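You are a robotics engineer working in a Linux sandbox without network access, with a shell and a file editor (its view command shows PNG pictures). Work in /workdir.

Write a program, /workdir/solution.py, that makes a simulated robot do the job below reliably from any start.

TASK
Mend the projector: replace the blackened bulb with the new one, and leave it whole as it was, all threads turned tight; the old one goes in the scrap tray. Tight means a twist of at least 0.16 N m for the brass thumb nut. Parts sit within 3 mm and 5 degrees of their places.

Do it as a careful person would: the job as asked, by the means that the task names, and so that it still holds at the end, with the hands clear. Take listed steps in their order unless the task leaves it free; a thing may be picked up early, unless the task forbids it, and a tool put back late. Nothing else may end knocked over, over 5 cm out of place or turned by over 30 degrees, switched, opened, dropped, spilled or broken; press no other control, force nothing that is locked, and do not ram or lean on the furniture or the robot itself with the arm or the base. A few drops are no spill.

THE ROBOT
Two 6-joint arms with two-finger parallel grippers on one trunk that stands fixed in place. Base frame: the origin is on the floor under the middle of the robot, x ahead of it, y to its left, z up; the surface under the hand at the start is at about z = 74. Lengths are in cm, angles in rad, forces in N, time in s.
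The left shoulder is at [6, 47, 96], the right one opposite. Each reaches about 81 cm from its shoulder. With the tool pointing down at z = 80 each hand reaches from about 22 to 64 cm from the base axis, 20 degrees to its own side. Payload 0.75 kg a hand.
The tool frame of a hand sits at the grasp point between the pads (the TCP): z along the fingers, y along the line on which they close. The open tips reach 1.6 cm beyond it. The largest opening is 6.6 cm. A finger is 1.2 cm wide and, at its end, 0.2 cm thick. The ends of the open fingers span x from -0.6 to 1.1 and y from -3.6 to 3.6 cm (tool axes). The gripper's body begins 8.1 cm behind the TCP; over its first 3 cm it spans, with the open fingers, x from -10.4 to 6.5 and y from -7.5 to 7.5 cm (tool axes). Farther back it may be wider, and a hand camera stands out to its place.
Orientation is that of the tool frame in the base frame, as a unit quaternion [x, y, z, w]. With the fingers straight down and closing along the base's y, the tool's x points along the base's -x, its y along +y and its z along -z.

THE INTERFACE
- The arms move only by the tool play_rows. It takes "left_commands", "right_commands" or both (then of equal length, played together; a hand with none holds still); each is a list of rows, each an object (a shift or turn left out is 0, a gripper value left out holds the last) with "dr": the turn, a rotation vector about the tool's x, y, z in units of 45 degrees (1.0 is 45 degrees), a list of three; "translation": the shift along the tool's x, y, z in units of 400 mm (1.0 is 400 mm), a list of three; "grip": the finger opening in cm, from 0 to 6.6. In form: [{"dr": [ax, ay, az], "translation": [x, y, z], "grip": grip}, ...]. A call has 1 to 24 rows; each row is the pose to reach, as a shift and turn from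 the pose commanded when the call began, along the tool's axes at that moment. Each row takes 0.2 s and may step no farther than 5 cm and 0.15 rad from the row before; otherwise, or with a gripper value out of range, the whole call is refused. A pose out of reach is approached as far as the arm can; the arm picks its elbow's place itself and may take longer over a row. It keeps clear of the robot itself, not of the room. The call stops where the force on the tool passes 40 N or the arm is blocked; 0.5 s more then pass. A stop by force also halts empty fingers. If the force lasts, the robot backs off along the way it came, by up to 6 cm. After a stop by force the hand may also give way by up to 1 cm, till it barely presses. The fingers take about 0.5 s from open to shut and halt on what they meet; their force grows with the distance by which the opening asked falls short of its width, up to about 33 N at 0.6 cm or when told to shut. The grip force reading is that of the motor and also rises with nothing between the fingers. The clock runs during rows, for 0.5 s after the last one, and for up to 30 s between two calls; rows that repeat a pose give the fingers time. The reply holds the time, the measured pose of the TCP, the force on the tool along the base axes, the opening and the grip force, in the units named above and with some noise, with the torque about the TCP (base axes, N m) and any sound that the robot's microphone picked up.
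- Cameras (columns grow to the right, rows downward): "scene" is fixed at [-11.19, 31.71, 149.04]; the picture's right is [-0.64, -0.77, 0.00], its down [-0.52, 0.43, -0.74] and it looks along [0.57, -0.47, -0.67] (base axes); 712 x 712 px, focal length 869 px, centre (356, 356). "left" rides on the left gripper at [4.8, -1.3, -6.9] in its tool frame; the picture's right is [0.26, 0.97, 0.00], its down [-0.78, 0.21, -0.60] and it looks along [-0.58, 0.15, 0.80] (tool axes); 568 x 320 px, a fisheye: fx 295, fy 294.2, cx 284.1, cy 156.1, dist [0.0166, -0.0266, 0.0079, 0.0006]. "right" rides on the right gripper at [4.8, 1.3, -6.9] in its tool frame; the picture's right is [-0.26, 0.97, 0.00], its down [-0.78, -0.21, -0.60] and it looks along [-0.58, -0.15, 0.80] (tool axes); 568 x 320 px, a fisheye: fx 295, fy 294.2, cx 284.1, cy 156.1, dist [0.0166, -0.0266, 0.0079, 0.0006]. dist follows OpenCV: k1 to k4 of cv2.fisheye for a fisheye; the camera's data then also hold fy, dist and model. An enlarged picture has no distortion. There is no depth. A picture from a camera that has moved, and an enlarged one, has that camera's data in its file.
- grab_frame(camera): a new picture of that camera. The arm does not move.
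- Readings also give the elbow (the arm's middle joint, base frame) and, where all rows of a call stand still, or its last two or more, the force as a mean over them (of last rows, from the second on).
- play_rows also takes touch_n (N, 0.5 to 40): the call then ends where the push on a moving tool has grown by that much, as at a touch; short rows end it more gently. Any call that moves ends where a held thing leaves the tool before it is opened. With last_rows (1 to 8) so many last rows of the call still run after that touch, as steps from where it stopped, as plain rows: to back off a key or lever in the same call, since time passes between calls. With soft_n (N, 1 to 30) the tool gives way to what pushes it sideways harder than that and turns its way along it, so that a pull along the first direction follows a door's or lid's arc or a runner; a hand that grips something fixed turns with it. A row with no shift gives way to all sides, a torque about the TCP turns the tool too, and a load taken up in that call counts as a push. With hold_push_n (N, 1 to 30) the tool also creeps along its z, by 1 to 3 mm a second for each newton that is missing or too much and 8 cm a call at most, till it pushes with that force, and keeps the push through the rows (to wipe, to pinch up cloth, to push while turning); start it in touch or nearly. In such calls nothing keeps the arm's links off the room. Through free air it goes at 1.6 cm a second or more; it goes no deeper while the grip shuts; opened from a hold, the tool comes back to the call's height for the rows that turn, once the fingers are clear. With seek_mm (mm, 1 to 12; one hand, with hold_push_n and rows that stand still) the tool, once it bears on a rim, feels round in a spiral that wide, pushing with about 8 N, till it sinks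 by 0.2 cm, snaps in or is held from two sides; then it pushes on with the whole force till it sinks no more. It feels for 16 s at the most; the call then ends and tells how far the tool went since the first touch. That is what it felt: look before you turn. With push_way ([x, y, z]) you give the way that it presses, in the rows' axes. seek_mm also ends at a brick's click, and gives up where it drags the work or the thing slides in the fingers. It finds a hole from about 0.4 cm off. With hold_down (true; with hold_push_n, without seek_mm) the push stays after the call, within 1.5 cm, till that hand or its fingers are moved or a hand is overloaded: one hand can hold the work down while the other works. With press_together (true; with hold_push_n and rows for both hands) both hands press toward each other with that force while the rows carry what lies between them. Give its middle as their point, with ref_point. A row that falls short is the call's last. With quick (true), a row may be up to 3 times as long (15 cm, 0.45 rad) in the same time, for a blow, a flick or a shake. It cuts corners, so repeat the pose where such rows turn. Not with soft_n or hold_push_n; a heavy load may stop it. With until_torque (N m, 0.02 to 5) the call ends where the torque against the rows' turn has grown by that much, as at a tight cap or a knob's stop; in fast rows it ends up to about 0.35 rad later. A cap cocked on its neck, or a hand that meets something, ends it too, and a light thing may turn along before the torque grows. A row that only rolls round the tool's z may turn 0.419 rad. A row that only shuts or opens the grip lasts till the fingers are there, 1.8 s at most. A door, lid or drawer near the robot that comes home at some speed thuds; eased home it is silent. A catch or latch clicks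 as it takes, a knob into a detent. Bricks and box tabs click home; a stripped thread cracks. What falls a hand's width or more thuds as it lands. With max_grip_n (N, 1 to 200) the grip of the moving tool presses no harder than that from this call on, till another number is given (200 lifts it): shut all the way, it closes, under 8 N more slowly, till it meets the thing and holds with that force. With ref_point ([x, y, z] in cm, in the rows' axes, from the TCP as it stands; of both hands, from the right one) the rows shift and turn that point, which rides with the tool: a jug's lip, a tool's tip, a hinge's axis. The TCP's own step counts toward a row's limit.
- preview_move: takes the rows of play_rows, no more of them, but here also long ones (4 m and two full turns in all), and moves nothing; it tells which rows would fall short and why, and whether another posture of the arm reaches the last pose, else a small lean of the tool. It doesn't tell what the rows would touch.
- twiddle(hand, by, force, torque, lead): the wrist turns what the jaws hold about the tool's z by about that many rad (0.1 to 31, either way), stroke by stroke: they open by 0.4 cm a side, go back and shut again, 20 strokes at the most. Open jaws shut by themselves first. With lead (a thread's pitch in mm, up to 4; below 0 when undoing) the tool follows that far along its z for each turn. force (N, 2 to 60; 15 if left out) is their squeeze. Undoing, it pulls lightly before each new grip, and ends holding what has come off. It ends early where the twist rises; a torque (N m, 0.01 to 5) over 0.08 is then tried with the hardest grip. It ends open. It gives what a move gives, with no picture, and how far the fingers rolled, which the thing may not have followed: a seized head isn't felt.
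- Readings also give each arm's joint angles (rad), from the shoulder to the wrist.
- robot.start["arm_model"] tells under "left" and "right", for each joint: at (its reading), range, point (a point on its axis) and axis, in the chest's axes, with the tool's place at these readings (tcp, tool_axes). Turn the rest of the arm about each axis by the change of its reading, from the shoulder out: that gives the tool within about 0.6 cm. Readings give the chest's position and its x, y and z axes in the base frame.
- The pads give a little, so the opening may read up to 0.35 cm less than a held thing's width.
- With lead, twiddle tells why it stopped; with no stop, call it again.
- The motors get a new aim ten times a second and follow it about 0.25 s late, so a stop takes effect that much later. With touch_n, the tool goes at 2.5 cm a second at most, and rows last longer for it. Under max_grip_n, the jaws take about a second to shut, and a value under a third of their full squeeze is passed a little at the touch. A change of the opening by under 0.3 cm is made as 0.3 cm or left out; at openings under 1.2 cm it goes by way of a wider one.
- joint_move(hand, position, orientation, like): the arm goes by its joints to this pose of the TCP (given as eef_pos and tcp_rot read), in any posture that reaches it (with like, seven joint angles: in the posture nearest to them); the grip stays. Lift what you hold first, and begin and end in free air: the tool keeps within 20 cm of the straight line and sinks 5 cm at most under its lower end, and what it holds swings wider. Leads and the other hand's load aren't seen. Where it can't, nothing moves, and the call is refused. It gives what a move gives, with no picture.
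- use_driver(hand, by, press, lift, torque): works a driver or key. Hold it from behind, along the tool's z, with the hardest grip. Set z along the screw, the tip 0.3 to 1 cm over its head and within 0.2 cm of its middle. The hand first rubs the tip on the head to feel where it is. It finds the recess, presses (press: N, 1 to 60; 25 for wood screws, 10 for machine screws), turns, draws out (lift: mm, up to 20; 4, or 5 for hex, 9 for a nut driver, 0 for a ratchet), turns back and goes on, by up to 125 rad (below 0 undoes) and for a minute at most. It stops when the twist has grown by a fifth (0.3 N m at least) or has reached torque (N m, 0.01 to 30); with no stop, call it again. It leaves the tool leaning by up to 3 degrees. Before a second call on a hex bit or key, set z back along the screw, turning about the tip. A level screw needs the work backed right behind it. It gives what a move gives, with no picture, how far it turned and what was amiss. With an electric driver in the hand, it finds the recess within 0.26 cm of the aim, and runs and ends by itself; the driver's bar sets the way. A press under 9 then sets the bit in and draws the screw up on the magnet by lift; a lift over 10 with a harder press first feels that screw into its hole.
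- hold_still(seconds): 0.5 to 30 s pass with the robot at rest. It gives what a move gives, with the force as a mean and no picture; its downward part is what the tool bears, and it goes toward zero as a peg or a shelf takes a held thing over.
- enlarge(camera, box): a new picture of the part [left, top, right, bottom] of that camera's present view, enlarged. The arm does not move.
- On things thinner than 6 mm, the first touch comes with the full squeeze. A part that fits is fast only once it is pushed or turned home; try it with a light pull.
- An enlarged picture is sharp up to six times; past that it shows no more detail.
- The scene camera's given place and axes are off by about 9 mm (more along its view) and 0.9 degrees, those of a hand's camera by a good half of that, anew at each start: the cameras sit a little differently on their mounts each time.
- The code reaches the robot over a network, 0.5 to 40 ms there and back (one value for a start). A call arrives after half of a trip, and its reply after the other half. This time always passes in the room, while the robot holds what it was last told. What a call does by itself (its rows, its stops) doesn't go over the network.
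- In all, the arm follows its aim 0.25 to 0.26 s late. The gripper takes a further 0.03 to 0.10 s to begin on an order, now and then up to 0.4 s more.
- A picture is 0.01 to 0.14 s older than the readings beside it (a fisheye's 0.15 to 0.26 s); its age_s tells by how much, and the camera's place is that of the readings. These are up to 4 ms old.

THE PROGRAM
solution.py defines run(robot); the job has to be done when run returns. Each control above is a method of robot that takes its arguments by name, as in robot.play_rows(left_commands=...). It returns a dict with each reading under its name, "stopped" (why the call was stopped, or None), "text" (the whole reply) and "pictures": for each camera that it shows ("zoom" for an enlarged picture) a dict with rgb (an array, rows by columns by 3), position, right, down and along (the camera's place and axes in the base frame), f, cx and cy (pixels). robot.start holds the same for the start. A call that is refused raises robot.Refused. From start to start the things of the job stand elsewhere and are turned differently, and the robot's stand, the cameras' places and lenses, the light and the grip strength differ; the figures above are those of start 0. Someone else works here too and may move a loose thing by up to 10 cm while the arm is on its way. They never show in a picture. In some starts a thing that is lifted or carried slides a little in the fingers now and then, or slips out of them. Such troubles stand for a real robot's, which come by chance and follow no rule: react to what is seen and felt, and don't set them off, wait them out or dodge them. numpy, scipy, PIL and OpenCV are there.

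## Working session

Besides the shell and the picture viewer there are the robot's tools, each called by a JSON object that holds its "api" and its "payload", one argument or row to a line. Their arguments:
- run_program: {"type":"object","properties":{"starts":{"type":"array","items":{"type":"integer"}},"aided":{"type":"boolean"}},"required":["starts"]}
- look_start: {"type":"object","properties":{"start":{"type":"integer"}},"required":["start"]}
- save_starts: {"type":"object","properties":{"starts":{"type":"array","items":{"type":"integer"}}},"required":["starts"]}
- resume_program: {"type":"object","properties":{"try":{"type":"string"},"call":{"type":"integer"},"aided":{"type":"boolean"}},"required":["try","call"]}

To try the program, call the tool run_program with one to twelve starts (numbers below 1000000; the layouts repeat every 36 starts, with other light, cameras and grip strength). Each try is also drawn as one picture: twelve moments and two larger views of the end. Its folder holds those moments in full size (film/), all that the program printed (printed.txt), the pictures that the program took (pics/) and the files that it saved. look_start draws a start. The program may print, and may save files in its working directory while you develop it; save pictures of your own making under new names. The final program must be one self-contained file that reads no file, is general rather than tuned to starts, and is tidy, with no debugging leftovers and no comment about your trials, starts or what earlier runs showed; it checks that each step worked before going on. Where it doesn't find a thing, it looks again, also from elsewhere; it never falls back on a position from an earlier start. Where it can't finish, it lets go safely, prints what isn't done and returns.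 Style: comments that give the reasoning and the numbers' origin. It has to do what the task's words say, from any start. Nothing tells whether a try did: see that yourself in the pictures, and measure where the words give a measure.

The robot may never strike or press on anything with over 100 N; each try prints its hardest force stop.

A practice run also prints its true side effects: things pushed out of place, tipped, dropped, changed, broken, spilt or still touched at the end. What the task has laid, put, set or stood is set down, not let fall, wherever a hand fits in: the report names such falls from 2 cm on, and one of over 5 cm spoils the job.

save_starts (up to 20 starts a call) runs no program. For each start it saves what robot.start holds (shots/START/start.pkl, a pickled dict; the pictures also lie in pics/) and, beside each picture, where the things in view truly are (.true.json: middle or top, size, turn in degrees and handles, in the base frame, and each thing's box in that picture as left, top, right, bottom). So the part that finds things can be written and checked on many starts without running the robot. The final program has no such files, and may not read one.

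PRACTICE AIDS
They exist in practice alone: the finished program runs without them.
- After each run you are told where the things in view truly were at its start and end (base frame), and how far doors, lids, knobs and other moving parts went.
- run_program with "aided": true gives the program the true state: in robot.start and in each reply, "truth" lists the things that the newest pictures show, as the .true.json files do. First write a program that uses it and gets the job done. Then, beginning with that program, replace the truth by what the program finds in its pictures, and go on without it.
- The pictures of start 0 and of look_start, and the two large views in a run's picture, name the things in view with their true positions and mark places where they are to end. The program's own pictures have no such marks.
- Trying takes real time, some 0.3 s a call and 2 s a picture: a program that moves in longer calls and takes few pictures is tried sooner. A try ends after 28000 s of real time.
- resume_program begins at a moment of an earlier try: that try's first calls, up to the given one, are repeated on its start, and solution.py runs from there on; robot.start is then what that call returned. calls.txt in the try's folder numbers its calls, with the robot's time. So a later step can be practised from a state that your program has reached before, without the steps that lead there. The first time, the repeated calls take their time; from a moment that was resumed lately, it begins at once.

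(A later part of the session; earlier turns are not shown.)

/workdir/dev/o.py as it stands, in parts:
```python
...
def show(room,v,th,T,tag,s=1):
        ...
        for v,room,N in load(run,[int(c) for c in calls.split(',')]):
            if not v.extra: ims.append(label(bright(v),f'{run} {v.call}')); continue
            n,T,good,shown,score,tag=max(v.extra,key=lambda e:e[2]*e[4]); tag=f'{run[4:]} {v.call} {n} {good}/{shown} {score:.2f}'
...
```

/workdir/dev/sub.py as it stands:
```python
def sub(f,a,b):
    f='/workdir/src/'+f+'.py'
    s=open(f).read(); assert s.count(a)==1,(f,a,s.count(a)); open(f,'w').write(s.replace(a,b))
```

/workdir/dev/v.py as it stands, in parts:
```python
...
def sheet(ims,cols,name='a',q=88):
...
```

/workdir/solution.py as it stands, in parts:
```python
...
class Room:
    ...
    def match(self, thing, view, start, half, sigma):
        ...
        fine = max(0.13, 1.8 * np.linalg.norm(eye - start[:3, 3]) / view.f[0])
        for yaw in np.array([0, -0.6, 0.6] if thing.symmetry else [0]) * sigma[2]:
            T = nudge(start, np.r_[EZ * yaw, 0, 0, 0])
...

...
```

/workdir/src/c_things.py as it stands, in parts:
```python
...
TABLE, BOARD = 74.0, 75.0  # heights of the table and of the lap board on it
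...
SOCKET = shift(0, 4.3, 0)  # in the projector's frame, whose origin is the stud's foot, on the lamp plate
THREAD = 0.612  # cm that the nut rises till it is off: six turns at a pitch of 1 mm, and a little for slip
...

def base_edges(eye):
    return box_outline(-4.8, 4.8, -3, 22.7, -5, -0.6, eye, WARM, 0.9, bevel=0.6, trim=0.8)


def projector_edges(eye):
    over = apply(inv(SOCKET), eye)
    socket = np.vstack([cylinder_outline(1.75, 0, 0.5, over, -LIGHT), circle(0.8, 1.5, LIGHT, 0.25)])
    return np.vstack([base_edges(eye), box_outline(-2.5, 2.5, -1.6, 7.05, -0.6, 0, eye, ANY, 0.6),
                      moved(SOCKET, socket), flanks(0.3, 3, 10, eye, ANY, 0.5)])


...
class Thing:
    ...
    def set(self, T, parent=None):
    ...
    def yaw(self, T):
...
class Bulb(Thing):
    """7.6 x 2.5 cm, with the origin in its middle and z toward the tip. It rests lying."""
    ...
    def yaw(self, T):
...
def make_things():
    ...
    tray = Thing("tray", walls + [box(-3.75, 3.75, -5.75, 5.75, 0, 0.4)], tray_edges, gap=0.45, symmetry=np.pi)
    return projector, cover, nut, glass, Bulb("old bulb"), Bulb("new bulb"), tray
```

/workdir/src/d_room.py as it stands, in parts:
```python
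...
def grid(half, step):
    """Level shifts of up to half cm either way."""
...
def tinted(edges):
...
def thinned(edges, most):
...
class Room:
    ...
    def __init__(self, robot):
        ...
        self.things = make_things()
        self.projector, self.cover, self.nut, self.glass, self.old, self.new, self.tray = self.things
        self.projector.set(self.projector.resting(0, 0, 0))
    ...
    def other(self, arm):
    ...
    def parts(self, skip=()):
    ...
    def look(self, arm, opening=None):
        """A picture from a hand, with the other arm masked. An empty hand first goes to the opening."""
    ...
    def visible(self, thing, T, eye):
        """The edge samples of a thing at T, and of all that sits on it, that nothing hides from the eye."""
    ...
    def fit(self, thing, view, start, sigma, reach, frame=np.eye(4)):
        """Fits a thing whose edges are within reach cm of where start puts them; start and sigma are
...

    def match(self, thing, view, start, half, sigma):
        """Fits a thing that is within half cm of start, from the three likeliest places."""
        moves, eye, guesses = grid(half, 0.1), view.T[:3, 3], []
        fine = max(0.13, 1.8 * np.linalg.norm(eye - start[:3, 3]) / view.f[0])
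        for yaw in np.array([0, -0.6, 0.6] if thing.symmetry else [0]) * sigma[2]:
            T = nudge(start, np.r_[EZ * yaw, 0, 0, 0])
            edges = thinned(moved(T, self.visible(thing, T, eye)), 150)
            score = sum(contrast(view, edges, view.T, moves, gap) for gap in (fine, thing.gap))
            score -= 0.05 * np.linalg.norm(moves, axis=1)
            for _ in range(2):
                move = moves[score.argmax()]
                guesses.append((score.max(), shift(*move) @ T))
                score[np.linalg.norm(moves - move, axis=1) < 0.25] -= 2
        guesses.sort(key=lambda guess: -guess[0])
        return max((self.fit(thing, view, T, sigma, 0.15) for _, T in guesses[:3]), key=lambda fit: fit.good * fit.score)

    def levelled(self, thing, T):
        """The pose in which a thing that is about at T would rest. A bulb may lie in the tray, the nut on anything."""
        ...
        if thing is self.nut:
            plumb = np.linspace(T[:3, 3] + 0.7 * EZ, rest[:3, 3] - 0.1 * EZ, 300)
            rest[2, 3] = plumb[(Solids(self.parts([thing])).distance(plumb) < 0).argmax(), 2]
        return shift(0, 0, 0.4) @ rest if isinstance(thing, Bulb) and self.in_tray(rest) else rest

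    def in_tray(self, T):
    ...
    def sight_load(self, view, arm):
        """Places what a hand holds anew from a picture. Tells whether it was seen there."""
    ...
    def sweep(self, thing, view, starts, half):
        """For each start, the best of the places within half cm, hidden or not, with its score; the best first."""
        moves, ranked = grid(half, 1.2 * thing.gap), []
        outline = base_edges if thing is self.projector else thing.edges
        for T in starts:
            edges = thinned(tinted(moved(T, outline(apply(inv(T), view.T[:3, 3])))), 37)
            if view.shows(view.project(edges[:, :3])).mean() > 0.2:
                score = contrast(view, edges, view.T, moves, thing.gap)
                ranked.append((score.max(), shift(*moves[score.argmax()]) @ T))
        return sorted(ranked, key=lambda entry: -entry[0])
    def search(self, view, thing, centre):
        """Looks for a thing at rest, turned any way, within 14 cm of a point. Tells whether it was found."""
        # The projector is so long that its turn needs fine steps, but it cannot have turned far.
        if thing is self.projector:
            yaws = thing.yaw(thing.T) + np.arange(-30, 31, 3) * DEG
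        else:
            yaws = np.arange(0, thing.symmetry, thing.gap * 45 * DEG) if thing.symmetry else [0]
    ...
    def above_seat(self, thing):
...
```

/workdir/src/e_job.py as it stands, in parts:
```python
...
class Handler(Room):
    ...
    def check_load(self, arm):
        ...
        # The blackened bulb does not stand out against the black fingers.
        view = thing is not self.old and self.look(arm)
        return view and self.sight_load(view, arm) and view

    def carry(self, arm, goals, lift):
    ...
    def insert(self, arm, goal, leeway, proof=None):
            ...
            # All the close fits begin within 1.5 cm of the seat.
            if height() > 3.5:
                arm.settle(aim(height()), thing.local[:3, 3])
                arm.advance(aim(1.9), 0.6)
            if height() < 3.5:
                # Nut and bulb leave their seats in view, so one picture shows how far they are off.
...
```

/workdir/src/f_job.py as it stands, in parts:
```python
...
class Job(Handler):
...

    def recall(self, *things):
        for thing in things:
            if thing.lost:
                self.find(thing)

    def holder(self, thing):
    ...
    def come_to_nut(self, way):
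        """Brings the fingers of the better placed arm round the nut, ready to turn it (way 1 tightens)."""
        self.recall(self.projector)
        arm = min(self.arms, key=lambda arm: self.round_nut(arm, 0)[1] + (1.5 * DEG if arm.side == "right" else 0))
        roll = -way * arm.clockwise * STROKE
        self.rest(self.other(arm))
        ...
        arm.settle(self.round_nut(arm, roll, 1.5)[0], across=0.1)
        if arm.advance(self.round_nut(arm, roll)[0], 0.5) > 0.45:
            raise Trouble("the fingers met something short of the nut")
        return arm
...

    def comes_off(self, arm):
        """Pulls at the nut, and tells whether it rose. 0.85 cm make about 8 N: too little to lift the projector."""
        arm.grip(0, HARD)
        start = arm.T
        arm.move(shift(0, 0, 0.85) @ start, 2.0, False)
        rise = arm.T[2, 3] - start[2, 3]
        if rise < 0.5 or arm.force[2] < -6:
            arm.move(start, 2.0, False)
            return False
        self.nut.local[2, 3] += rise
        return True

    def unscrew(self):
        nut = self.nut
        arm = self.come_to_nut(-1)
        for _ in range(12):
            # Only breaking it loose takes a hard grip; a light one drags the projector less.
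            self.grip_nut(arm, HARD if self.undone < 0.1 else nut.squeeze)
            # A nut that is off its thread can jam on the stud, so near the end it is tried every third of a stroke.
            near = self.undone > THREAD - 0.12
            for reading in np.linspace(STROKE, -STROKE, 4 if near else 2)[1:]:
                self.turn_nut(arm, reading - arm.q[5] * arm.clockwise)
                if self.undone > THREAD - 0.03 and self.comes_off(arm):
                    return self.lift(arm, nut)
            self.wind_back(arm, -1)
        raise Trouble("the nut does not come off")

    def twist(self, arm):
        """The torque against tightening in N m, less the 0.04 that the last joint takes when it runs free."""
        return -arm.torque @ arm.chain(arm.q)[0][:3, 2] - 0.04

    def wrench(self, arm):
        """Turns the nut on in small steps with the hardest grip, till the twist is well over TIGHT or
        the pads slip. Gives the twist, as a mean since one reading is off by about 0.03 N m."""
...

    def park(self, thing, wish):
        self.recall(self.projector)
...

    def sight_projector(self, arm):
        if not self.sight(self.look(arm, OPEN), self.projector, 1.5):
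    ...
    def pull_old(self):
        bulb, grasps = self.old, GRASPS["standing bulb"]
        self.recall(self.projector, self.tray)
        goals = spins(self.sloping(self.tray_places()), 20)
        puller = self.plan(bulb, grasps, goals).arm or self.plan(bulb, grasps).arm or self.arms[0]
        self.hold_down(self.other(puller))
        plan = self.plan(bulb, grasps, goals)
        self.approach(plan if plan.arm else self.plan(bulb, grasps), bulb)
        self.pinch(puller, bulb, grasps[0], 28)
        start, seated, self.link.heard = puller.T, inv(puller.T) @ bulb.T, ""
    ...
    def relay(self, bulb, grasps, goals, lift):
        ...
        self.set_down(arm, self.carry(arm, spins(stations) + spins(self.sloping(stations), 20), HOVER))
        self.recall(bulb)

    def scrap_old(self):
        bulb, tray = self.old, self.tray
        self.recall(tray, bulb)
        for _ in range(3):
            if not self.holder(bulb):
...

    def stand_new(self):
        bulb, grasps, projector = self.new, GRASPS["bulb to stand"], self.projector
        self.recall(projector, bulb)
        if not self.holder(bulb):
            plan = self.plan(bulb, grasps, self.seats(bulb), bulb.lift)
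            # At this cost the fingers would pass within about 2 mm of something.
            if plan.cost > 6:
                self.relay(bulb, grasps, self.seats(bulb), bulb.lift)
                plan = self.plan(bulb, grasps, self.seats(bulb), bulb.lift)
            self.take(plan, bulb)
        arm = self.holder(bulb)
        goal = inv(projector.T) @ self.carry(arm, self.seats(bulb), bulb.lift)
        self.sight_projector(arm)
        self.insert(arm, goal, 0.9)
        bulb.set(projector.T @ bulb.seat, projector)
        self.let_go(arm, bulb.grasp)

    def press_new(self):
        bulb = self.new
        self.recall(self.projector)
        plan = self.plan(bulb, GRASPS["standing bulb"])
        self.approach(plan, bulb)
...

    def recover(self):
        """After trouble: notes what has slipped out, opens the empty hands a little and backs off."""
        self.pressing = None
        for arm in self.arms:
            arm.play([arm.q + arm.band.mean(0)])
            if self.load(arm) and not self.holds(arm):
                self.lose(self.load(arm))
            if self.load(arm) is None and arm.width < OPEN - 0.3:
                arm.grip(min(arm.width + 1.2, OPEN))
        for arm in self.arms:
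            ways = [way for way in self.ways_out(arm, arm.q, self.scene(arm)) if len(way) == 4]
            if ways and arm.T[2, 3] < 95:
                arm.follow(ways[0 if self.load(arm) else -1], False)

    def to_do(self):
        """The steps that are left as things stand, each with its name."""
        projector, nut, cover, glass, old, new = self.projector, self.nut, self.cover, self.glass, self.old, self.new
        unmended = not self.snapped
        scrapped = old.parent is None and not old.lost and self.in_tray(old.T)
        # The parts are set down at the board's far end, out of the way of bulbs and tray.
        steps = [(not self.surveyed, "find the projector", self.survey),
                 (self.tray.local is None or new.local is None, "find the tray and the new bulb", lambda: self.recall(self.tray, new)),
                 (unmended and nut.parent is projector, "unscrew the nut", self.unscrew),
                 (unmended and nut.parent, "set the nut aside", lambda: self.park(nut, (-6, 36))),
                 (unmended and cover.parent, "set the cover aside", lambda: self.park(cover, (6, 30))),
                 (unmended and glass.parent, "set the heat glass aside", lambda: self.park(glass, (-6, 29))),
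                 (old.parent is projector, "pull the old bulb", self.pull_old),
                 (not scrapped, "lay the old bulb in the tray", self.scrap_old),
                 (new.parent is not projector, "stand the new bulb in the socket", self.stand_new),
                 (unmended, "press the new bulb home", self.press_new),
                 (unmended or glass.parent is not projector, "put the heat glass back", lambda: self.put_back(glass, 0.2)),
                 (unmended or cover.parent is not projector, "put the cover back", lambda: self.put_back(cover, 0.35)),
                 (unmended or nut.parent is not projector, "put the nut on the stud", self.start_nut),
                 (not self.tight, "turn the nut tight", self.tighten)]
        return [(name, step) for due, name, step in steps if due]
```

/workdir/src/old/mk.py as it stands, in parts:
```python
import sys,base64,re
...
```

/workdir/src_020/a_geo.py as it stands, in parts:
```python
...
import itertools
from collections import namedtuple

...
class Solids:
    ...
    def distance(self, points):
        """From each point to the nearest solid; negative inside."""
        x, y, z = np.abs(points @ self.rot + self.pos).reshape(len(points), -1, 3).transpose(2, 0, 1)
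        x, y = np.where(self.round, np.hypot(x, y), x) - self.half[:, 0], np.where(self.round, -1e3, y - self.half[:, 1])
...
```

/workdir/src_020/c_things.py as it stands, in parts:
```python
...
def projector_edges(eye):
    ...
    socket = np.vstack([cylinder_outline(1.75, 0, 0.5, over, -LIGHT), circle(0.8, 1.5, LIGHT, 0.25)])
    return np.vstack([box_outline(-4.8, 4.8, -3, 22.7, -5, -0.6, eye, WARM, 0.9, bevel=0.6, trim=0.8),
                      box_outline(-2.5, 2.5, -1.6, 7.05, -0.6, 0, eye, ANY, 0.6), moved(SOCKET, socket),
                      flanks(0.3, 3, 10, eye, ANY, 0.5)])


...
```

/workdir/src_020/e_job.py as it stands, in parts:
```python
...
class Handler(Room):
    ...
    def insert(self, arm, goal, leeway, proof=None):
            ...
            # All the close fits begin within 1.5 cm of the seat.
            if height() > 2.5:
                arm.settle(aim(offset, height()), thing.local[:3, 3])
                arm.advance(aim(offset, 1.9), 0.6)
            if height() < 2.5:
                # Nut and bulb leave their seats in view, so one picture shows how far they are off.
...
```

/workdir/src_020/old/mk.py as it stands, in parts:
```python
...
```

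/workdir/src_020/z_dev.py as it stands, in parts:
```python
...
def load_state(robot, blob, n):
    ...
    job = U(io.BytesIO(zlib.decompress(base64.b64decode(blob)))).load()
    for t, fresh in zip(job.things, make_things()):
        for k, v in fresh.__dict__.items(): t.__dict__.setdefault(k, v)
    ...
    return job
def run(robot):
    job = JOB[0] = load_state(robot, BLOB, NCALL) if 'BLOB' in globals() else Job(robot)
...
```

```bash
cd /workdir && cat > /tmp/e2.py <<'EOF'
exec(open('dev/sub.py').read())
sub('e_job','if height() > 3.5:','if height() > 2.5:'); sub('e_job','if height() < 3.5:','if height() < 2.5:')
sub('e_job','''        view = thing is not self.old and self.look(arm)
        return view and self.sight_load(view, arm) and view
''','''        view = None if thing is self.old else self.look(arm)
        return view if view and self.sight_load(view, arm) else None
''')
sub('d_room','''            plumb = np.linspace(T[:3, 3] + 0.7 * EZ, rest[:3, 3] - 0.1 * EZ, 300)
            rest[2, 3] = plumb[(Solids(self.parts([thing])).distance(plumb) < 0).argmax(), 2]
''','''            plumb = rest[:3, 3] + np.arange(0, T[2, 3] + 0.7 - rest[2, 3], 0.05)[:, None] * EZ
            rest[2, 3] = max(plumb[Solids(self.parts([thing])).distance(plumb) < 0.02, 2], default=rest[2, 3])
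''')
sub('a_geo','''.reshape(len(points), -1, 3).transpose(2, 0, 1)''','''.reshape(len(points), len(self.half), 3).transpose(2, 0, 1)''')
sub('f_job','''    def recall(self, *things):
        for thing in things:
            if thing.lost:
                self.find(thing)
''','''    def recall(self):
        for thing in self.things:
            if thing.lost:
                self.find(thing)
''')
sub('f_job','''        self.recall(self.projector)
        arm = min(self.arms, key=lambda arm: self.round_nut(arm, 0)[1] + (1.5 * DEG if arm.side == "right" else 0))
''','''        arm = min(self.arms, key=lambda arm: self.round_nut(arm, 0)[1] + (1.5 * DEG if arm.side == "right" else 0))
''')
sub('f_job','''        if arm.advance(self.round_nut(arm, roll)[0], 0.5) > 0.45:
''','''        # Fingers that land on the nut stop 0.9 cm short.
        if arm.advance(self.round_nut(arm, roll)[0], 0.5) > 0.8:
''')
s=open('src/f_job.py').read()
def cut(a,b,new):
    global s
    i=s.index(a); j=s.index(b,i) if b else len(s); s=s[:i]+new+s[j:]
cut('    def comes_off(','    def twist(','''    def comes_off(self, arm):
        """Pulls at the nut till it rises or the pull reads 8 N, and tells whether it rose. Friction
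        alone reads up to 4.5 N; at 13 N the projector's end lifts."""
        arm.grip(0, HARD)
        start = arm.T
        for height in np.arange(0.75, 2.2, 0.35):
            arm.move(shift(0, 0, height) @ start, 2.0, False)
            rise = arm.T[2, 3] - start[2, 3]
            if arm.force[2] < -8:
                break
            if rise > 0.75:
                self.nut.local[2, 3] += rise
                return True
        arm.move(start, 2.0, False)
        return False

    def unscrew(self):
        arm = self.come_to_nut(-1)
        for _ in range(12):
            # Only breaking it loose takes a hard grip; a light one drags the projector less.
            self.grip_nut(arm, HARD if self.undone < 0.1 else 12)
            # Turned on when it is off its thread, the nut jams on the stud; so it is tried every eighth of a turn.
            while self.undone < THREAD or not self.comes_off(arm):
                room = STROKE + arm.q[5] * arm.clockwise
                if room < 0.3:
                    break
                self.turn_nut(arm, -min(room, (THREAD - self.undone) * 20 * np.pi + 0.05 if self.undone < THREAD else 0.8))
            else:
                return self.lift(arm, self.nut)
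            self.wind_back(arm, -1)
        raise Trouble("the nut does not come off")

''')
cut('    def park(','    def sight_projector(','''    def set_aside(self, thing):
        """Sets a part down, if it can at the board's far end, out of the way of bulbs and tray."""
        spots = self.spots(thing, {self.nut: (-6, 36), self.cover: (6, 30)}.get(thing, (-6, 29)))
        goals = spots[:150] if thing is self.cover else spins(spots, 30)
        if isinstance(thing, Bulb):
            goals += spins(self.sloping(spots), 30)
        if not self.holder(thing):
            self.take(self.plan(thing, GRASPS[thing.name], goals), thing)
        arm = self.holder(thing)
        self.set_down(arm, self.carry(arm, goals, HOVER))

    def put_back(self, thing, leeway):
        projector = self.projector
        plan = self.plan(thing, GRASPS[thing.name], self.seats(thing), thing.lift)
        if plan.arm:
            # The load will hide the seat, so the empty hand looks at it first, turned as it will be there.
            _, goal = self.cheapest(plan.arm, thing, self.seats(thing), plan.grasp, thing.lift)
            tool = goal @ plan.grasp.T
            T = self.vantage(plan.arm, apply(projector.T, (0, 5, 0)), 18, heading(-tool[:3, 0]))
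            self.rest(self.other(plan.arm))
            self.travel(plan.arm, shift(0, 0, 8) @ tool if T is None else T)
            self.sight_projector(plan.arm)
        self.take(plan, thing)
        self.insert(plan.arm, inv(projector.T) @ self.carry(plan.arm, self.seats(thing), thing.lift), leeway)
        thing.set(projector.T @ thing.seat, projector)
        self.let_go(plan.arm, thing.grasp)

    def start_nut(self):
        nut = self.nut
        self.take(self.plan(nut, GRASPS["nut"], self.seats(nut), nut.lift), nut)
        arm = self.holder(nut)
        # The last joint must be left room to start the nut on its thread.
        postures = [(T, arm.posture(T @ inv(nut.local))) for _, T in self.seats(nut)]
        goals = [(3.0 * (q[5] * arm.clockwise > STROKE - 1.6), T) for T, q in postures if q is not None]
        goal = inv(self.projector.T) @ self.carry(arm, goals, nut.lift)
        self.sight_projector(arm)
        self.insert(arm, goal, 0.8, self.takes_thread)
        self.let_go(arm, nut.grasp)

''')
cut('''        bulb, grasps = self.old, GRASPS["standing bulb"]''','''        self.pinch(puller''','''        bulb, grasps = self.old, GRASPS["standing bulb"]
        puller = self.plan(bulb, grasps).arm or self.arms[0]
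        self.hold_down(self.other(puller))
        plan = self.plan(bulb, grasps, spins(self.sloping(self.tray_places()), 20))
        self.approach(plan if plan.arm else self.plan(bulb, grasps), bulb)
''')
s=s.replace('''        self.recall(bulb)

    def scrap_old''','''        self.recall()

    def scrap_old''').replace('''        bulb, tray = self.old, self.tray
        self.recall(tray, bulb)
''','''        bulb, tray = self.old, self.tray
''')
cut('    def stand_new(','    def press_new(','''    def stand_new(self):
        bulb, grasps, projector = self.new, GRASPS["bulb to stand"], self.projector
        plan = None if self.holder(bulb) else self.plan(bulb, grasps, self.seats(bulb), bulb.lift)
        # At this cost the fingers would pass within about 2 mm of something.
        if plan is None or plan.cost > 6:
            self.relay(bulb, grasps, self.seats(bulb), bulb.lift)
            plan = self.plan(bulb, grasps, self.seats(bulb), bulb.lift)
        self.take(plan, bulb)
        goal = inv(projector.T) @ self.carry(plan.arm, self.seats(bulb), bulb.lift)
        self.sight_projector(plan.arm)
        self.insert(plan.arm, goal, 0.9)
        bulb.set(projector.T @ bulb.seat, projector)
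        self.let_go(plan.arm, bulb.grasp)

''')
s=s.replace('''        bulb = self.new
        self.recall(self.projector)
''','''        bulb = self.new
''')
cut('    def recover(',None,'''    def recover(self):
        """After trouble: notes what has slipped out, opens the empty hands a little and backs off."""
        self.pressing = None
        for arm in self.arms:
            arm.play([arm.q + arm.band.mean(0)])
            if self.load(arm) and not self.holds(arm):
                self.lose(self.load(arm))
            if self.load(arm) is None and arm.width < OPEN - 0.3:
                arm.grip(min(arm.width + 1.2, OPEN))
        for arm in self.arms:
            load = self.load(arm)
            if load and self.above_seat(load) is not None:
                arm.move(shift(0, 0, max(load.lift - self.above_seat(load), 0.1)) @ arm.T, 4.0, False)
                continue
            ways = [way for way in self.ways_out(arm, arm.q, self.scene(arm)) if len(way) == 4]
            if ways and arm.T[2, 3] < 95:
                arm.follow(ways[0 if load else -1], False)

    def unload(self, arm):
        """Gets rid of what a hand still holds: at a free place, or else on whatever is below it."""
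        thing = self.load(arm)
        if thing and not attempt(self, f"set the {thing.name} down", lambda: self.set_aside(thing)) and self.load(arm):
            arm.advance(shift(0, 0, TABLE - arm.T[2, 3]) @ arm.T, 0.6)
            thing.set(thing.T)
            self.let_go(arm, thing.grasp, EZ)

    def to_do(self):
        """The steps that are left as things stand, each with its name."""
        projector, nut, cover, glass, old, new = self.projector, self.nut, self.cover, self.glass, self.old, self.new
        unmended = not self.snapped
        scrapped = old.parent is None and not old.lost and self.in_tray(old.T)
        lost = [thing.name for thing in self.things if thing.lost]

        def in_the_way(thing):
            """A part that is still held after trouble is set down too, to be taken afresh."""
            return self.holder(thing) or (unmended and not thing.lost and thing.T[2, 3] > BOARD + thing.foot + 3)

        steps = [(not self.surveyed, "find the projector", self.survey),
                 (lost, "find the " + " and the ".join(lost), self.recall),
                 (unmended and nut.parent is projector, "unscrew the nut", self.unscrew),
                 (in_the_way(nut), "set the nut aside", lambda: self.set_aside(nut)),
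                 (in_the_way(cover), "set the cover aside", lambda: self.set_aside(cover)),
                 (in_the_way(glass), "set the heat glass aside", lambda: self.set_aside(glass)),
                 (old.parent is projector, "pull the old bulb", self.pull_old),
                 (not scrapped, "lay the old bulb in the tray", self.scrap_old),
                 (new.parent is not projector, "stand the new bulb in the socket", self.stand_new),
                 (unmended, "press the new bulb home", self.press_new),
                 (unmended or glass.parent is not projector, "put the heat glass back", lambda: self.put_back(glass, 0.25)),
                 (unmended or cover.parent is not projector, "put the cover back", lambda: self.put_back(cover, 0.35)),
                 (unmended or nut.parent is not projector, "put the nut on the stud", self.start_nut),
                 (not self.tight, "turn the nut tight", self.tighten)]
        return [(name, step) for due, name, step in steps if due]


def attempt(job, name, step):
    """Runs a step. After trouble of any kind the hands back off. Tells whether all went well."""
    try:
        step()
        return True
    except Exception as trouble:
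        print(f"Could not {name}: {trouble}")
    try:
        job.recover()
    except Trouble as trouble:
        print(f"Could not back off: {trouble}")
    return False


def run(robot):
    job, failures = Job(robot), Counter()
    # Fourteen steps do it when nothing goes wrong.
    for _ in range(60):
        steps = job.to_do()
        if not steps or failures[steps[0][0]] >= 5:
            break
        failures[steps[0][0]] += not attempt(job, *steps[0])
    for arm in job.arms:
        attempt(job, f"empty the {arm.side} hand", lambda: job.unload(arm))
    for arm in job.arms:
        attempt(job, f"take the {arm.side} hand away", lambda: job.rest(arm))
    left = [name for name, _ in job.to_do()]
    print("Not done: " + "; ".join(left) + "." if left else "The projector is mended.")
''')
open('src/f_job.py','w').write(s)
sub('a_geo','from collections import namedtuple','from collections import Counter, namedtuple')
# ---- dev harness
s=open('src/z_dev.py').read()
cut('def run(robot):',None,'''_run, _Job, _attempt = run, Job, attempt
ORDER = ['find the p', 'find the', 'unscrew', 'set the nut', 'set the cover', 'set the heat', 'pull', 'lay', 'stand', 'press', 'put the heat', 'put the cover', 'put the nut', 'turn', '']
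SEEN = set()
class Enough(BaseException): pass
def attempt(job, name, step):
    i = [name.startswith(o) for o in ORDER].index(True)
    if i not in SEEN: save_state(f's{i}', job); SEEN.add(i)
    if i >= globals().get('UNTIL', 99): raise Enough
    say('=====', i, name); dump()
    def logged():
        try: step()
        except Trouble as e: say('TROUBLE', e); raise
        except Exception: say('TROUBLE', traceback.format_exc()); raise
    return _attempt(job, name, logged)
def run(robot):
    global Job
    job = JOB[0] = load_state(robot, BLOB, NCALL) if 'BLOB' in globals() else Job(robot)
    for t in robot.start.get('truth') or []:
        if 'nut' in t['name'] and 'centre' in t and not hasattr(job, 'origin'): job.origin = np.array(t['centre']) * [1, 1, 0]
    if 'FIX' in globals(): exec(FIX)
    job.__class__.__new__ = lambda cls, *a: job if a else object.__new__(cls); job.__class__.__init__ = lambda *a: None
    try: _run(robot)
    except Enough: print('stopped early')
    except Exception: say(traceback.format_exc()); raise
    finally: dump()
''')
s=s.replace('    global Job\n','')
open('src/z_dev.py','w').write(s)
EOF
python3 /tmp/e2.py && grep -n "recall" src/*.py && cat src/mk.py && sed -n '/def round_nut/,/def come_to_nut/p' src/f_job.py
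```

```text
src/f_job.py:15:    def recall(self):
src/f_job.py:267:        self.recall()
src/f_job.py:362:                 (lost, "find the " + " and the ".join(lost), self.recall),
import sys,base64,re
# mk.py [extra files] [state=PATH] [UNTIL=n] [ATTEMPTS=n] [final]
args=sys.argv[1:]
files=[f'/workdir/src/{f}.py' for f in ('a_geo','b_arm','c_things','d_room','e_job','f_job')+(() if 'final' in args else ('z_dev',))]+[a for a in args if a.endswith('.py')]
s=''.join(open(f).read() for f in files)
for a in args:
    if a.startswith('state='):
        n=int(re.search(r'_(\d+)\.state',a).group(1)); s+=f"\nBLOB={base64.b64encode(open(a[6:],'rb').read())!r}\nNCALL={n}\n"
    elif '=' in a: s+=a+'\n'
compile(s,'solution.py','exec'); open('/workdir/solution.py','w').write(s)
    def round_nut(self, arm, roll, above=0.0):
        """The most upright pose with the pads round the nut and the last joint at the reading roll; and its lean."""
        # The higher the nut, the deeper it is taken, so that it may slide a little once it is carried.
        point = apply(self.nut.T, (0, 0, 0.7 - 0.4 * self.undone + above))
        home = heading(arm.shoulder - point)
        for lean in np.arange(0, 30, 0.5) * DEG:
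            frame = pose(tipped(home, lean), point)
            q = arm.posture(frame @ pads_at((0, 0, 0), home + np.pi, CENTRED))
            if q is not None:
                return frame @ pads_at((0, 0, 0), home + np.pi - arm.clockwise * (roll - q[5]), CENTRED), lean
        return None, np.inf

    def come_to_nut(self, way):
```

```bash
cd /workdir && cat > /tmp/e3.py <<'EOF'
exec(open('dev/sub.py').read())
sub('c_things','return projector, cover, nut, glass, Bulb("old bulb"), Bulb("new bulb"), tray','return projector, tray, cover, nut, glass, Bulb("old bulb"), Bulb("new bulb")')
sub('d_room','self.projector, self.cover, self.nut, self.glass, self.old, self.new, self.tray = self.things','self.projector, self.tray, self.cover, self.nut, self.glass, self.old, self.new = self.things')
sub('f_job','"find the projector", self.survey','"calibrate the arms on the projector", self.survey')
sub('z_dev',"['find the p', 'find the',","['calib', 'find the',")
sub('z_dev',"for t, fresh in zip(job.things, make_things()):","for t, fresh in [(t, f) for t in job.things for f in make_things() if f.name == t.name]:")
EOF
python3 /tmp/e3.py; cat > dev/c2.py <<'EOF'
exec(open('/workdir/dev/o.py').read().split("if __name__")[0])
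rng=np.random.default_rng(0)
for a in sys.argv[2:]:
    run,calls=a.split(':')
    for v,room,N in load(run,[int(c) for c in calls.split(',')]):
        th=N[sys.argv[1]]; T0=th.T; d=np.r_[0,0,rng.uniform(-.3,.3),rng.uniform(-7,7,2),0]
        th.parent=None; th.local=nudge(T0,d); th.lost=True; t=time.time(); r=room.search(v,th,th.T[:3,3])
        print(run,v.call,[k.name for k in room.things if k.parent is th],r,between(T0,th.T)[3:],between(T0,th.T)[2]/DEG,'%.1fs'%(time.time()-t),flush=True)
EOF
grep -m3 -n "camera\|travel" runs/020_start54/trace.txt | cut -c1-100; grep "camera" runs/020_start54/trace.txt | cut -d' ' -f1 | tr '\n' ' '; OMP_NUM_THREADS=1 python3 dev/c2.py projector 020_start54:564,566,569,573,576
```

```text
3:[7 12s] camera 1.7s (149, 165, array([-8.82, -7.21, -0.33]), array([ 2.26, -2.4 , -1.07]))
4:[8 17s] travel left [ -4.01   5.86 101.75] q [0.62 0.53 0.95 0.06 1.57 0.02] err [ 0.09  0.08 -0.0
5:[9 17s] camera 0.3s (223, 231, array([ 0.05, -0.3 ,  0.07]), array([ 0.09, -0.27,  0.38]))
[7 [9 [11 [13 [16 [18 [38 [40 [43 [45 [47 [50 020_start54 564 ['heat glass', 'new bulb'] False [-3.22 -6.43  0.  ] 4.708395983105859 3.8s
020_start54 566 ['heat glass', 'new bulb'] True [ 0.01 -0.01 -0.1 ] 1.7494000779160455 4.9s
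020_start54 569 ['heat glass', 'new bulb'] False [3.21 0.61 0.  ] 3.665867937937693 4.8s
020_start54 573 ['heat glass', 'new bulb'] False [ 4.42 -6.96  0.  ] 14.95668819933976 3.8s
```

```bash
cd /workdir && cat > dev/c3.py <<'EOF'
exec(open('/workdir/dev/o.py').read().split("if __name__")[0])
rng=np.random.default_rng(0); ims=[]
for a in sys.argv[2:]:
    run,calls=a.split(':')
    for v,room,N in load(run,[int(c) for c in calls.split(',')]):
        th=N[sys.argv[1]]; T0=th.T; d=np.r_[0,0,rng.uniform(-.3,.3),rng.uniform(-7,7,2),0]
        f=room.match(th,v,T0,1.0,th.spread); E=thinned(moved(f.T,base_edges(apply(inv(f.T),v.T[:3,3]))),37)
        print(run,v.call,'true fit',f.good,f.shown,'%.2f'%f.score,'whole',len(th.edges(np.array([20.,0,20]))),'sweep score there %.2f'%contrast(v,E,v.T,np.zeros((1,3)),.4)[0],'shown %.2f'%v.shows(v.project(E[:,:3])).mean())
        th.parent=None; th.local=nudge(T0,d); th.lost=True
        sw=room.sweep; R=[]; room.sweep=lambda *a: R.append(sw(*a)) or R[-1]
        r=room.search(v,th,th.T[:3,3]); print('  ',r,[(round(float(s),2),between(T0,T)[3:5].round(1).tolist(),round(between(T0,T)[2]/DEG)) for s,T in R[0][:5]])
        ims.append(show(room,v,th,f.T,f'{v.call}'))
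sheet(ims,2)
EOF
OMP_NUM_THREADS=1 python3 dev/c3.py projector 020_start54:564,569,573,9,11,40
```

```text
020_start54 9 true fit 233 238 0.91 whole 192 sweep score there 0.10 shown 0.54
   False [(0.36, [4.8, -1.0], 8), (0.36, [5.3, 1.1], 11), (0.35, [4.8, 0.1], 8), (0.35, [4.3, -1.5], 5), (0.34, [5.7, -1.0], 11)]
020_start54 11 true fit 243 249 0.97 whole 192 sweep score there 0.26 shown 0.73
   False [(0.39, [4.4, 5.8], 4), (0.36, [4.9, -0.3], 4), (0.36, [4.9, -0.1], 4), (0.36, [-3.6, 11.7], 1), (0.36, [-4.1, 9.3], -2)]
020_start54 40 true fit 217 240 0.95 whole 192 sweep score there 0.26 shown 0.57
   False [(0.63, [8.2, -0.3], -2), (0.62, [8.7, -0.3], 1), (0.62, [9.3, -0.8], 1), (0.56, [9.8, -0.3], 4), (0.56, [9.3, -2.4], 1)]
020_start54 564 true fit 172 227 0.81 whole 192 sweep score there 0.37 shown 0.73
   False [(0.47, [0.4, -16.4], 3), (0.46, [0.4, -13.0], 0), (0.46, [0.4, -10.0], 3), (0.45, [0.4, -12.9], 0), (0.43, [0.9, -15.4], 6)]
020_start54 569 true fit 132 182 0.86 whole 192 sweep score there 0.36 shown 0.54
   True [(0.39, [1.0, -10.7], 6), (0.38, [0.0, 0.2], 0), (0.37, [0.0, -10.7], -3), (0.37, [0.5, -9.7], 3), (0.37, [0.0, -3.3], 0)]
020_start54 573 true fit 132 152 0.81 whole 192 sweep score there 0.32 shown 0.81
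   True [(0.49, [1.1, -10.0], 1), (0.47, [1.1, -9.3], 1), (0.44, [1.6, -3.4], 1), (0.44, [2.0, -8.9], 4), (0.43, [2.0, -9.5], 4)]
```

View /workdir/pics/a.jpg

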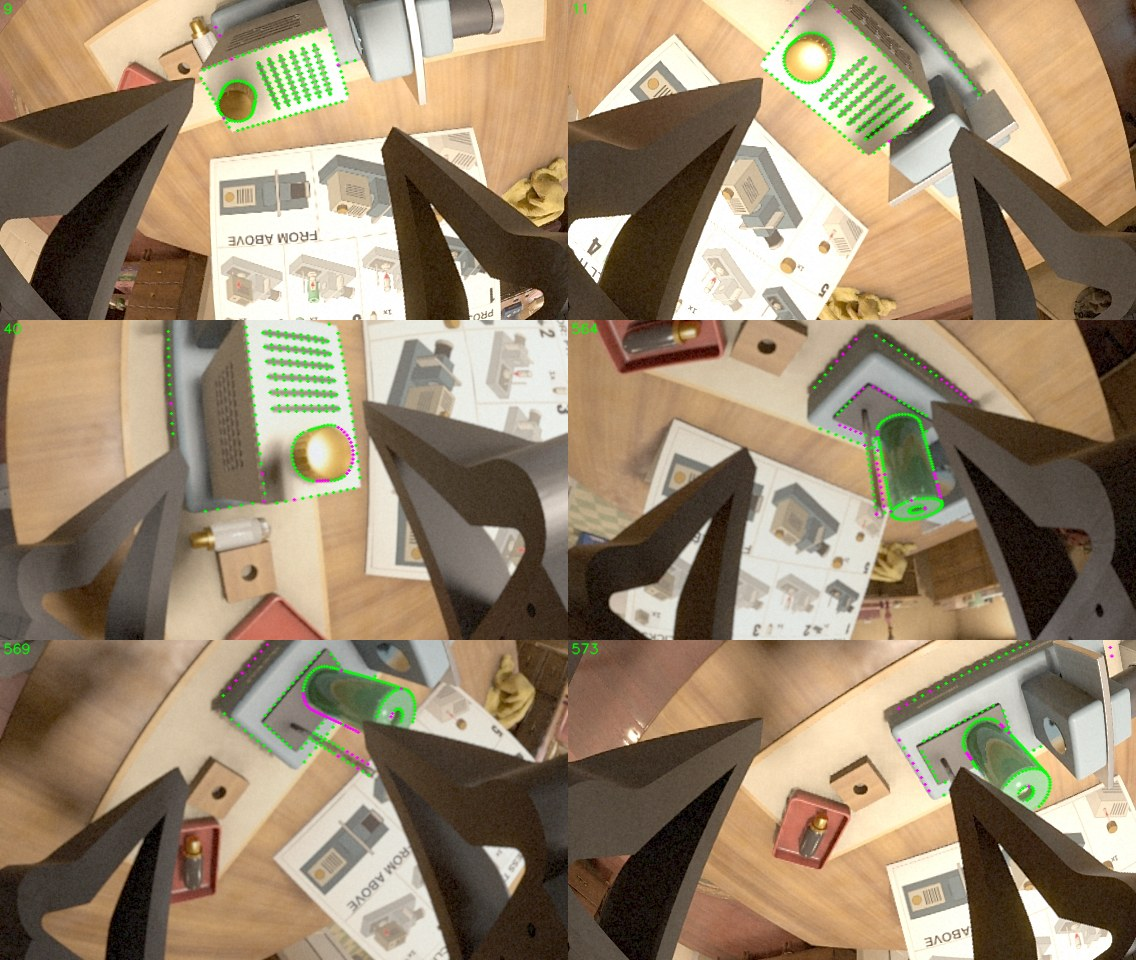

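```bash
cd /workdir && cat > /tmp/e4.py <<'EOF'
exec(open('dev/sub.py').read())
sub('c_things','''def base_edges(eye):
    return box_outline(-4.8, 4.8, -3, 22.7, -5, -0.6, eye, WARM, 0.9, bevel=0.6, trim=0.8)


''','')
sub('c_things','''    return np.vstack([base_edges(eye), box_outline(-2.5, 2.5, -1.6, 7.05, -0.6, 0, eye, ANY, 0.6),
                      moved(SOCKET, socket), flanks(0.3, 3, 10, eye, ANY, 0.5)])
''','''    return np.vstack([box_outline(-4.8, 4.8, -3, 22.7, -5, -0.6, eye, WARM, 0.9, bevel=0.6, trim=0.8),
                      box_outline(-2.5, 2.5, -1.6, 7.05, -0.6, 0, eye, ANY, 0.6), moved(SOCKET, socket),
                      flanks(0.3, 3, 10, eye, ANY, 0.5)])
''')
sub('d_room','''        """For each start, the best of the places within half cm, hidden or not, with its score; the best first."""
        moves, ranked = grid(half, 1.2 * thing.gap), []
        outline = base_edges if thing is self.projector else thing.edges
        for T in starts:
            edges = thinned(tinted(moved(T, outline(apply(inv(T), view.T[:3, 3])))), 37)
            if view.shows(view.project(edges[:, :3])).mean() > 0.2:
                score = contrast(view, edges, view.T, moves, thing.gap)
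''','''        """For each start, the best of the places within half cm, with its score; the best first."""
        gap, eye = min(t.gap for t in self.things if thing in (t, t.parent)), view.T[:3, 3]
        moves, ranked = grid(half, 1.2 * gap), []
        for T in starts:
            # The projector hides much of itself, and is best known by what sits on it.
            edges = self.visible(thing, T, eye) if thing is self.projector else thing.edges(apply(inv(T), eye))
            edges = thinned(tinted(moved(T, edges)), 37)
            if view.shows(view.project(edges[:, :3])).sum() > 7:
                score = contrast(view, edges, view.T, moves, gap) * len(edges) / 37
''')
sub('d_room','''        # The projector is so long that its turn needs fine steps, but it cannot have turned far.
        if thing is self.projector:
            yaws = thing.yaw(thing.T) + np.arange(-30, 31, 3) * DEG
''','''        # The projector takes long to try, but it cannot have turned far.
        if thing is self.projector:
            yaws = thing.yaw(thing.T) + np.arange(-30, 31, 6) * DEG
''')
EOF
python3 /tmp/e4.py; grep -E "^\[(25[3-9]|26.|27.|28.|4[0-6].) .*match projector" runs/020_start54/trace.txt | cut -c1-50 | head; OMP_NUM_THREADS=1 python3 dev/c2.py projector 020_start54:564,566,569,573,9,11,40,255,470
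```

```text
[256 498s]  match projector OK 39 55 0.83 d [0.36 
[268 526s]  match projector OK 55 79 0.95 d [-0.06
[271 531s]  match projector OK 45 68 0.95 d [ 0.  
[416 793s]  match projector OK 45 66 0.97 d [-0.07
[426 805s]  match projector OK 42 63 0.76 d [ 0.1 
[440 823s]  match projector OK 45 64 0.75 d [-0.11
[451 837s]  match projector OK 47 66 0.85 d [ 0.17
020_start54 9 ['cover', 'nut', 'heat glass', 'old bulb'] True [-0.22  0.21 -0.09] -0.5600913040649788 16.2s
020_start54 11 ['cover', 'nut', 'heat glass', 'old bulb'] True [ 0.03 -0.04  0.04] -0.4115263043022516 10.0s
020_start54 40 ['cover', 'nut', 'heat glass', 'old bulb'] True [0.22 0.07 0.49] -0.2385226567259856 9.2s
020_start54 470 ['new bulb'] False [ 4.42 -6.96  0.  ] 14.956688199339766 5.1s
020_start54 564 ['heat glass', 'new bulb'] True [ 0.2   0.35 -0.27] 3.2561403145929266 10.1s
020_start54 566 ['heat glass', 'new bulb'] True [ 0.   -0.01 -0.1 ] 1.5230085471309913 7.9s
020_start54 569 ['heat glass', 'new bulb'] True [ 0.3   0.18 -0.14] 4.466897024451741 6.6s
020_start54 573 ['heat glass', 'new bulb'] True [ 0.17  0.16 -0.16] 0.3848784847699777 8.4s
```

```bash
cd /workdir && cat > /tmp/e5.py <<'EOF'
exec(open('dev/sub.py').read())
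sub('d_room','for yaw in np.array([0, -0.6, 0.6] if thing.symmetry else [0]) * sigma[2]:','for yaw in np.array([0, -0.3, 0.3, -0.6, 0.6] if thing.symmetry else [0]) * sigma[2]:')
EOF
python3 /tmp/e5.py; OMP_NUM_THREADS=1 python3 dev/c2.py projector 020_start54:564,569; TOP=3 OMP_NUM_THREADS=1 python3 dev/m2.py projector match '020_start4[1357]' ; python3 src/mk.py; python3 -m pyflakes solution.py 2>&1 | head
```

```text
020_start54 564 ['heat glass', 'new bulb'] True [ 0.2   0.36 -0.27] 3.2767882015176415 9.6s
020_start54 569 ['heat glass', 'new bulb'] True [ 0.43  0.21 -0.17] 5.487235116560361 7.8s
20:41 772 cnhn True 108/195 0.56 [ 0.1  -0.86  0.08]
20:41 226 o False 23/48 0.68 [0.23 0.49 0.  ]
20:45 311  True 78/98 0.44 [0.07 0.09 0.11]
132 ok 131 median share 0.83 mean [0.11 0.   0.03] sd [0.15 0.14 0.06] max [0.81 0.92 0.19]
python3.13: No module named pyflakes
```

```bash
cd /workdir && cat > /tmp/e6.py <<'EOF'
exec(open('dev/sub.py').read())
s=open('src/d_room.py').read(); i=s.index('    def match('); j=s.index('    def levelled(')
s=s[:i]+'''    def match(self, thing, view, start, half, sigma):
        """Fits a thing that is within half cm of start, from the three likeliest places, each at its likeliest turn."""
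        moves, eye, fits = grid(half, 0.1), view.T[:3, 3], []
        fine = max(0.13, 1.8 * np.linalg.norm(eye - start[:3, 3]) / view.f[0])
        edges = thinned(moved(start, self.visible(thing, start, eye)), 150)
        middle = edges[:, :3].mean(0) if len(edges) else start[:3, 3]
        turns = [yawed(yaw * sigma[2], middle) @ shift(*-middle) for yaw in (np.arange(-0.9, 1, 0.3) if thing.symmetry else [0])]
        scores = np.array([sum(contrast(view, moved(T, edges), view.T, moves, gap) for gap in (fine, thing.gap)) for T in turns])
        score = scores.max(0) - 0.05 * np.linalg.norm(moves, axis=1)
        for _ in range(3):
            best = score.argmax()
            fits.append(self.fit(thing, view, shift(*moves[best]) @ turns[scores[:, best].argmax()] @ start, sigma, 0.15))
            score[np.linalg.norm(moves - moves[best], axis=1) < 0.25] -= 2
        return max(fits, key=lambda fit: fit.good * fit.score)

'''+s[j:]
open('src/d_room.py','w').write(s)
s=open('dev/c2.py').read().replace("between(T0,th.T)[2]/DEG,","'yaw %.1f was %.1f'%(th.yaw(th.T)/DEG,th.yaw(T0)/DEG),")
open('dev/c2.py','w').write(s)
EOF
for t in projector 'new bulb' 'old bulb' tray cover; do TOP=0 OMP_NUM_THREADS=1 python3 dev/m2.py "$t" match '020_start4[1357]'; done; python3 /tmp/e6.py; echo; OMP_NUM_THREADS=1 python3 dev/c2.py projector 020_start54:564,569; for t in projector 'new bulb' 'old bulb' tray cover; do TOP=2 OMP_NUM_THREADS=1 python3 dev/m2.py "$t" match '020_start4[1357]'; done
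```

```text
132 ok 131 median share 0.83 mean [0.11 0.   0.03] sd [0.15 0.14 0.06] max [0.81 0.92 0.19]
17 ok 17 median share 0.95 mean [-0.09  0.02 -0.  ] sd [0.16 0.1  0.07] max [0.38 0.34 0.15]
10 ok 6 median share 0.69 mean [-0.88 -0.04  0.01] sd [1.24 0.59 0.06] max [3.44 1.21 0.08]
5 ok 3 median share 0.90 mean [-0.05 -0.07 -0.  ] sd [0.14 0.07 0.04] max [0.23 0.18 0.06]
14 ok 14 median share 0.99 mean [-0.19  0.02 -0.07] sd [0.1  0.06 0.07] max [0.39 0.1  0.15]

020_start54 564 ['heat glass', 'new bulb'] True [ 0.05  0.43 -0.3 ] yaw -1.6 was -2.4 10.0s
020_start54 569 ['heat glass', 'new bulb'] True [ 0.36  0.23 -0.18] yaw 2.1 was -2.4 9.4s
20:45 310  True 76/98 0.44 [0.07 0.08 0.12]
20:45 311  True 78/98 0.44 [0.07 0.09 0.11]
132 ok 130 median share 0.82 mean [0.1  0.01 0.03] sd [0.15 0.14 0.06] max [0.7  0.92 0.19]
20:47 364  True 37/49 0.64 [-0.37 -0.06 -0.08]
20:41 348  True 53/77 0.76 [ 0.06  0.01 -0.05]
17 ok 17 median share 0.95 mean [-0.1   0.02 -0.  ] sd [0.16 0.1  0.07] max [0.37 0.34 0.14]
20:41 283  False 0/35 0.09 [-4.05  1.21  0.05]
20:43 290  False 0/0 0.00 [-0.25 -0.37 -0.05]
10 ok 6 median share 0.64 mean [-0.99 -0.16  0.  ] sd [1.35 0.7  0.06] max [4.05 1.3  0.1 ]
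20:47 325  False 14/21 0.53 [-0.21 -0.06  0.01]
20:41 310  False 14/16 0.73 [-0.96  0.4   0.02]
5 ok 3 median share 0.90 mean [-0.19 -0.   -0.  ] sd [0.4  0.21 0.04] max [0.96 0.4  0.07]
20:47 211  True 151/153 0.97 [-0.16 -0.01 -0.02]
20:47 544  True 143/146 0.98 [-0.13  0.06 -0.02]
14 ok 14 median share 0.99 mean [-0.19  0.02 -0.07] sd [0.1  0.06 0.07] max [0.39 0.1  0.15]
```

```bash
cd /workdir && python3 src/mk.py
```

```text
(no output)
```

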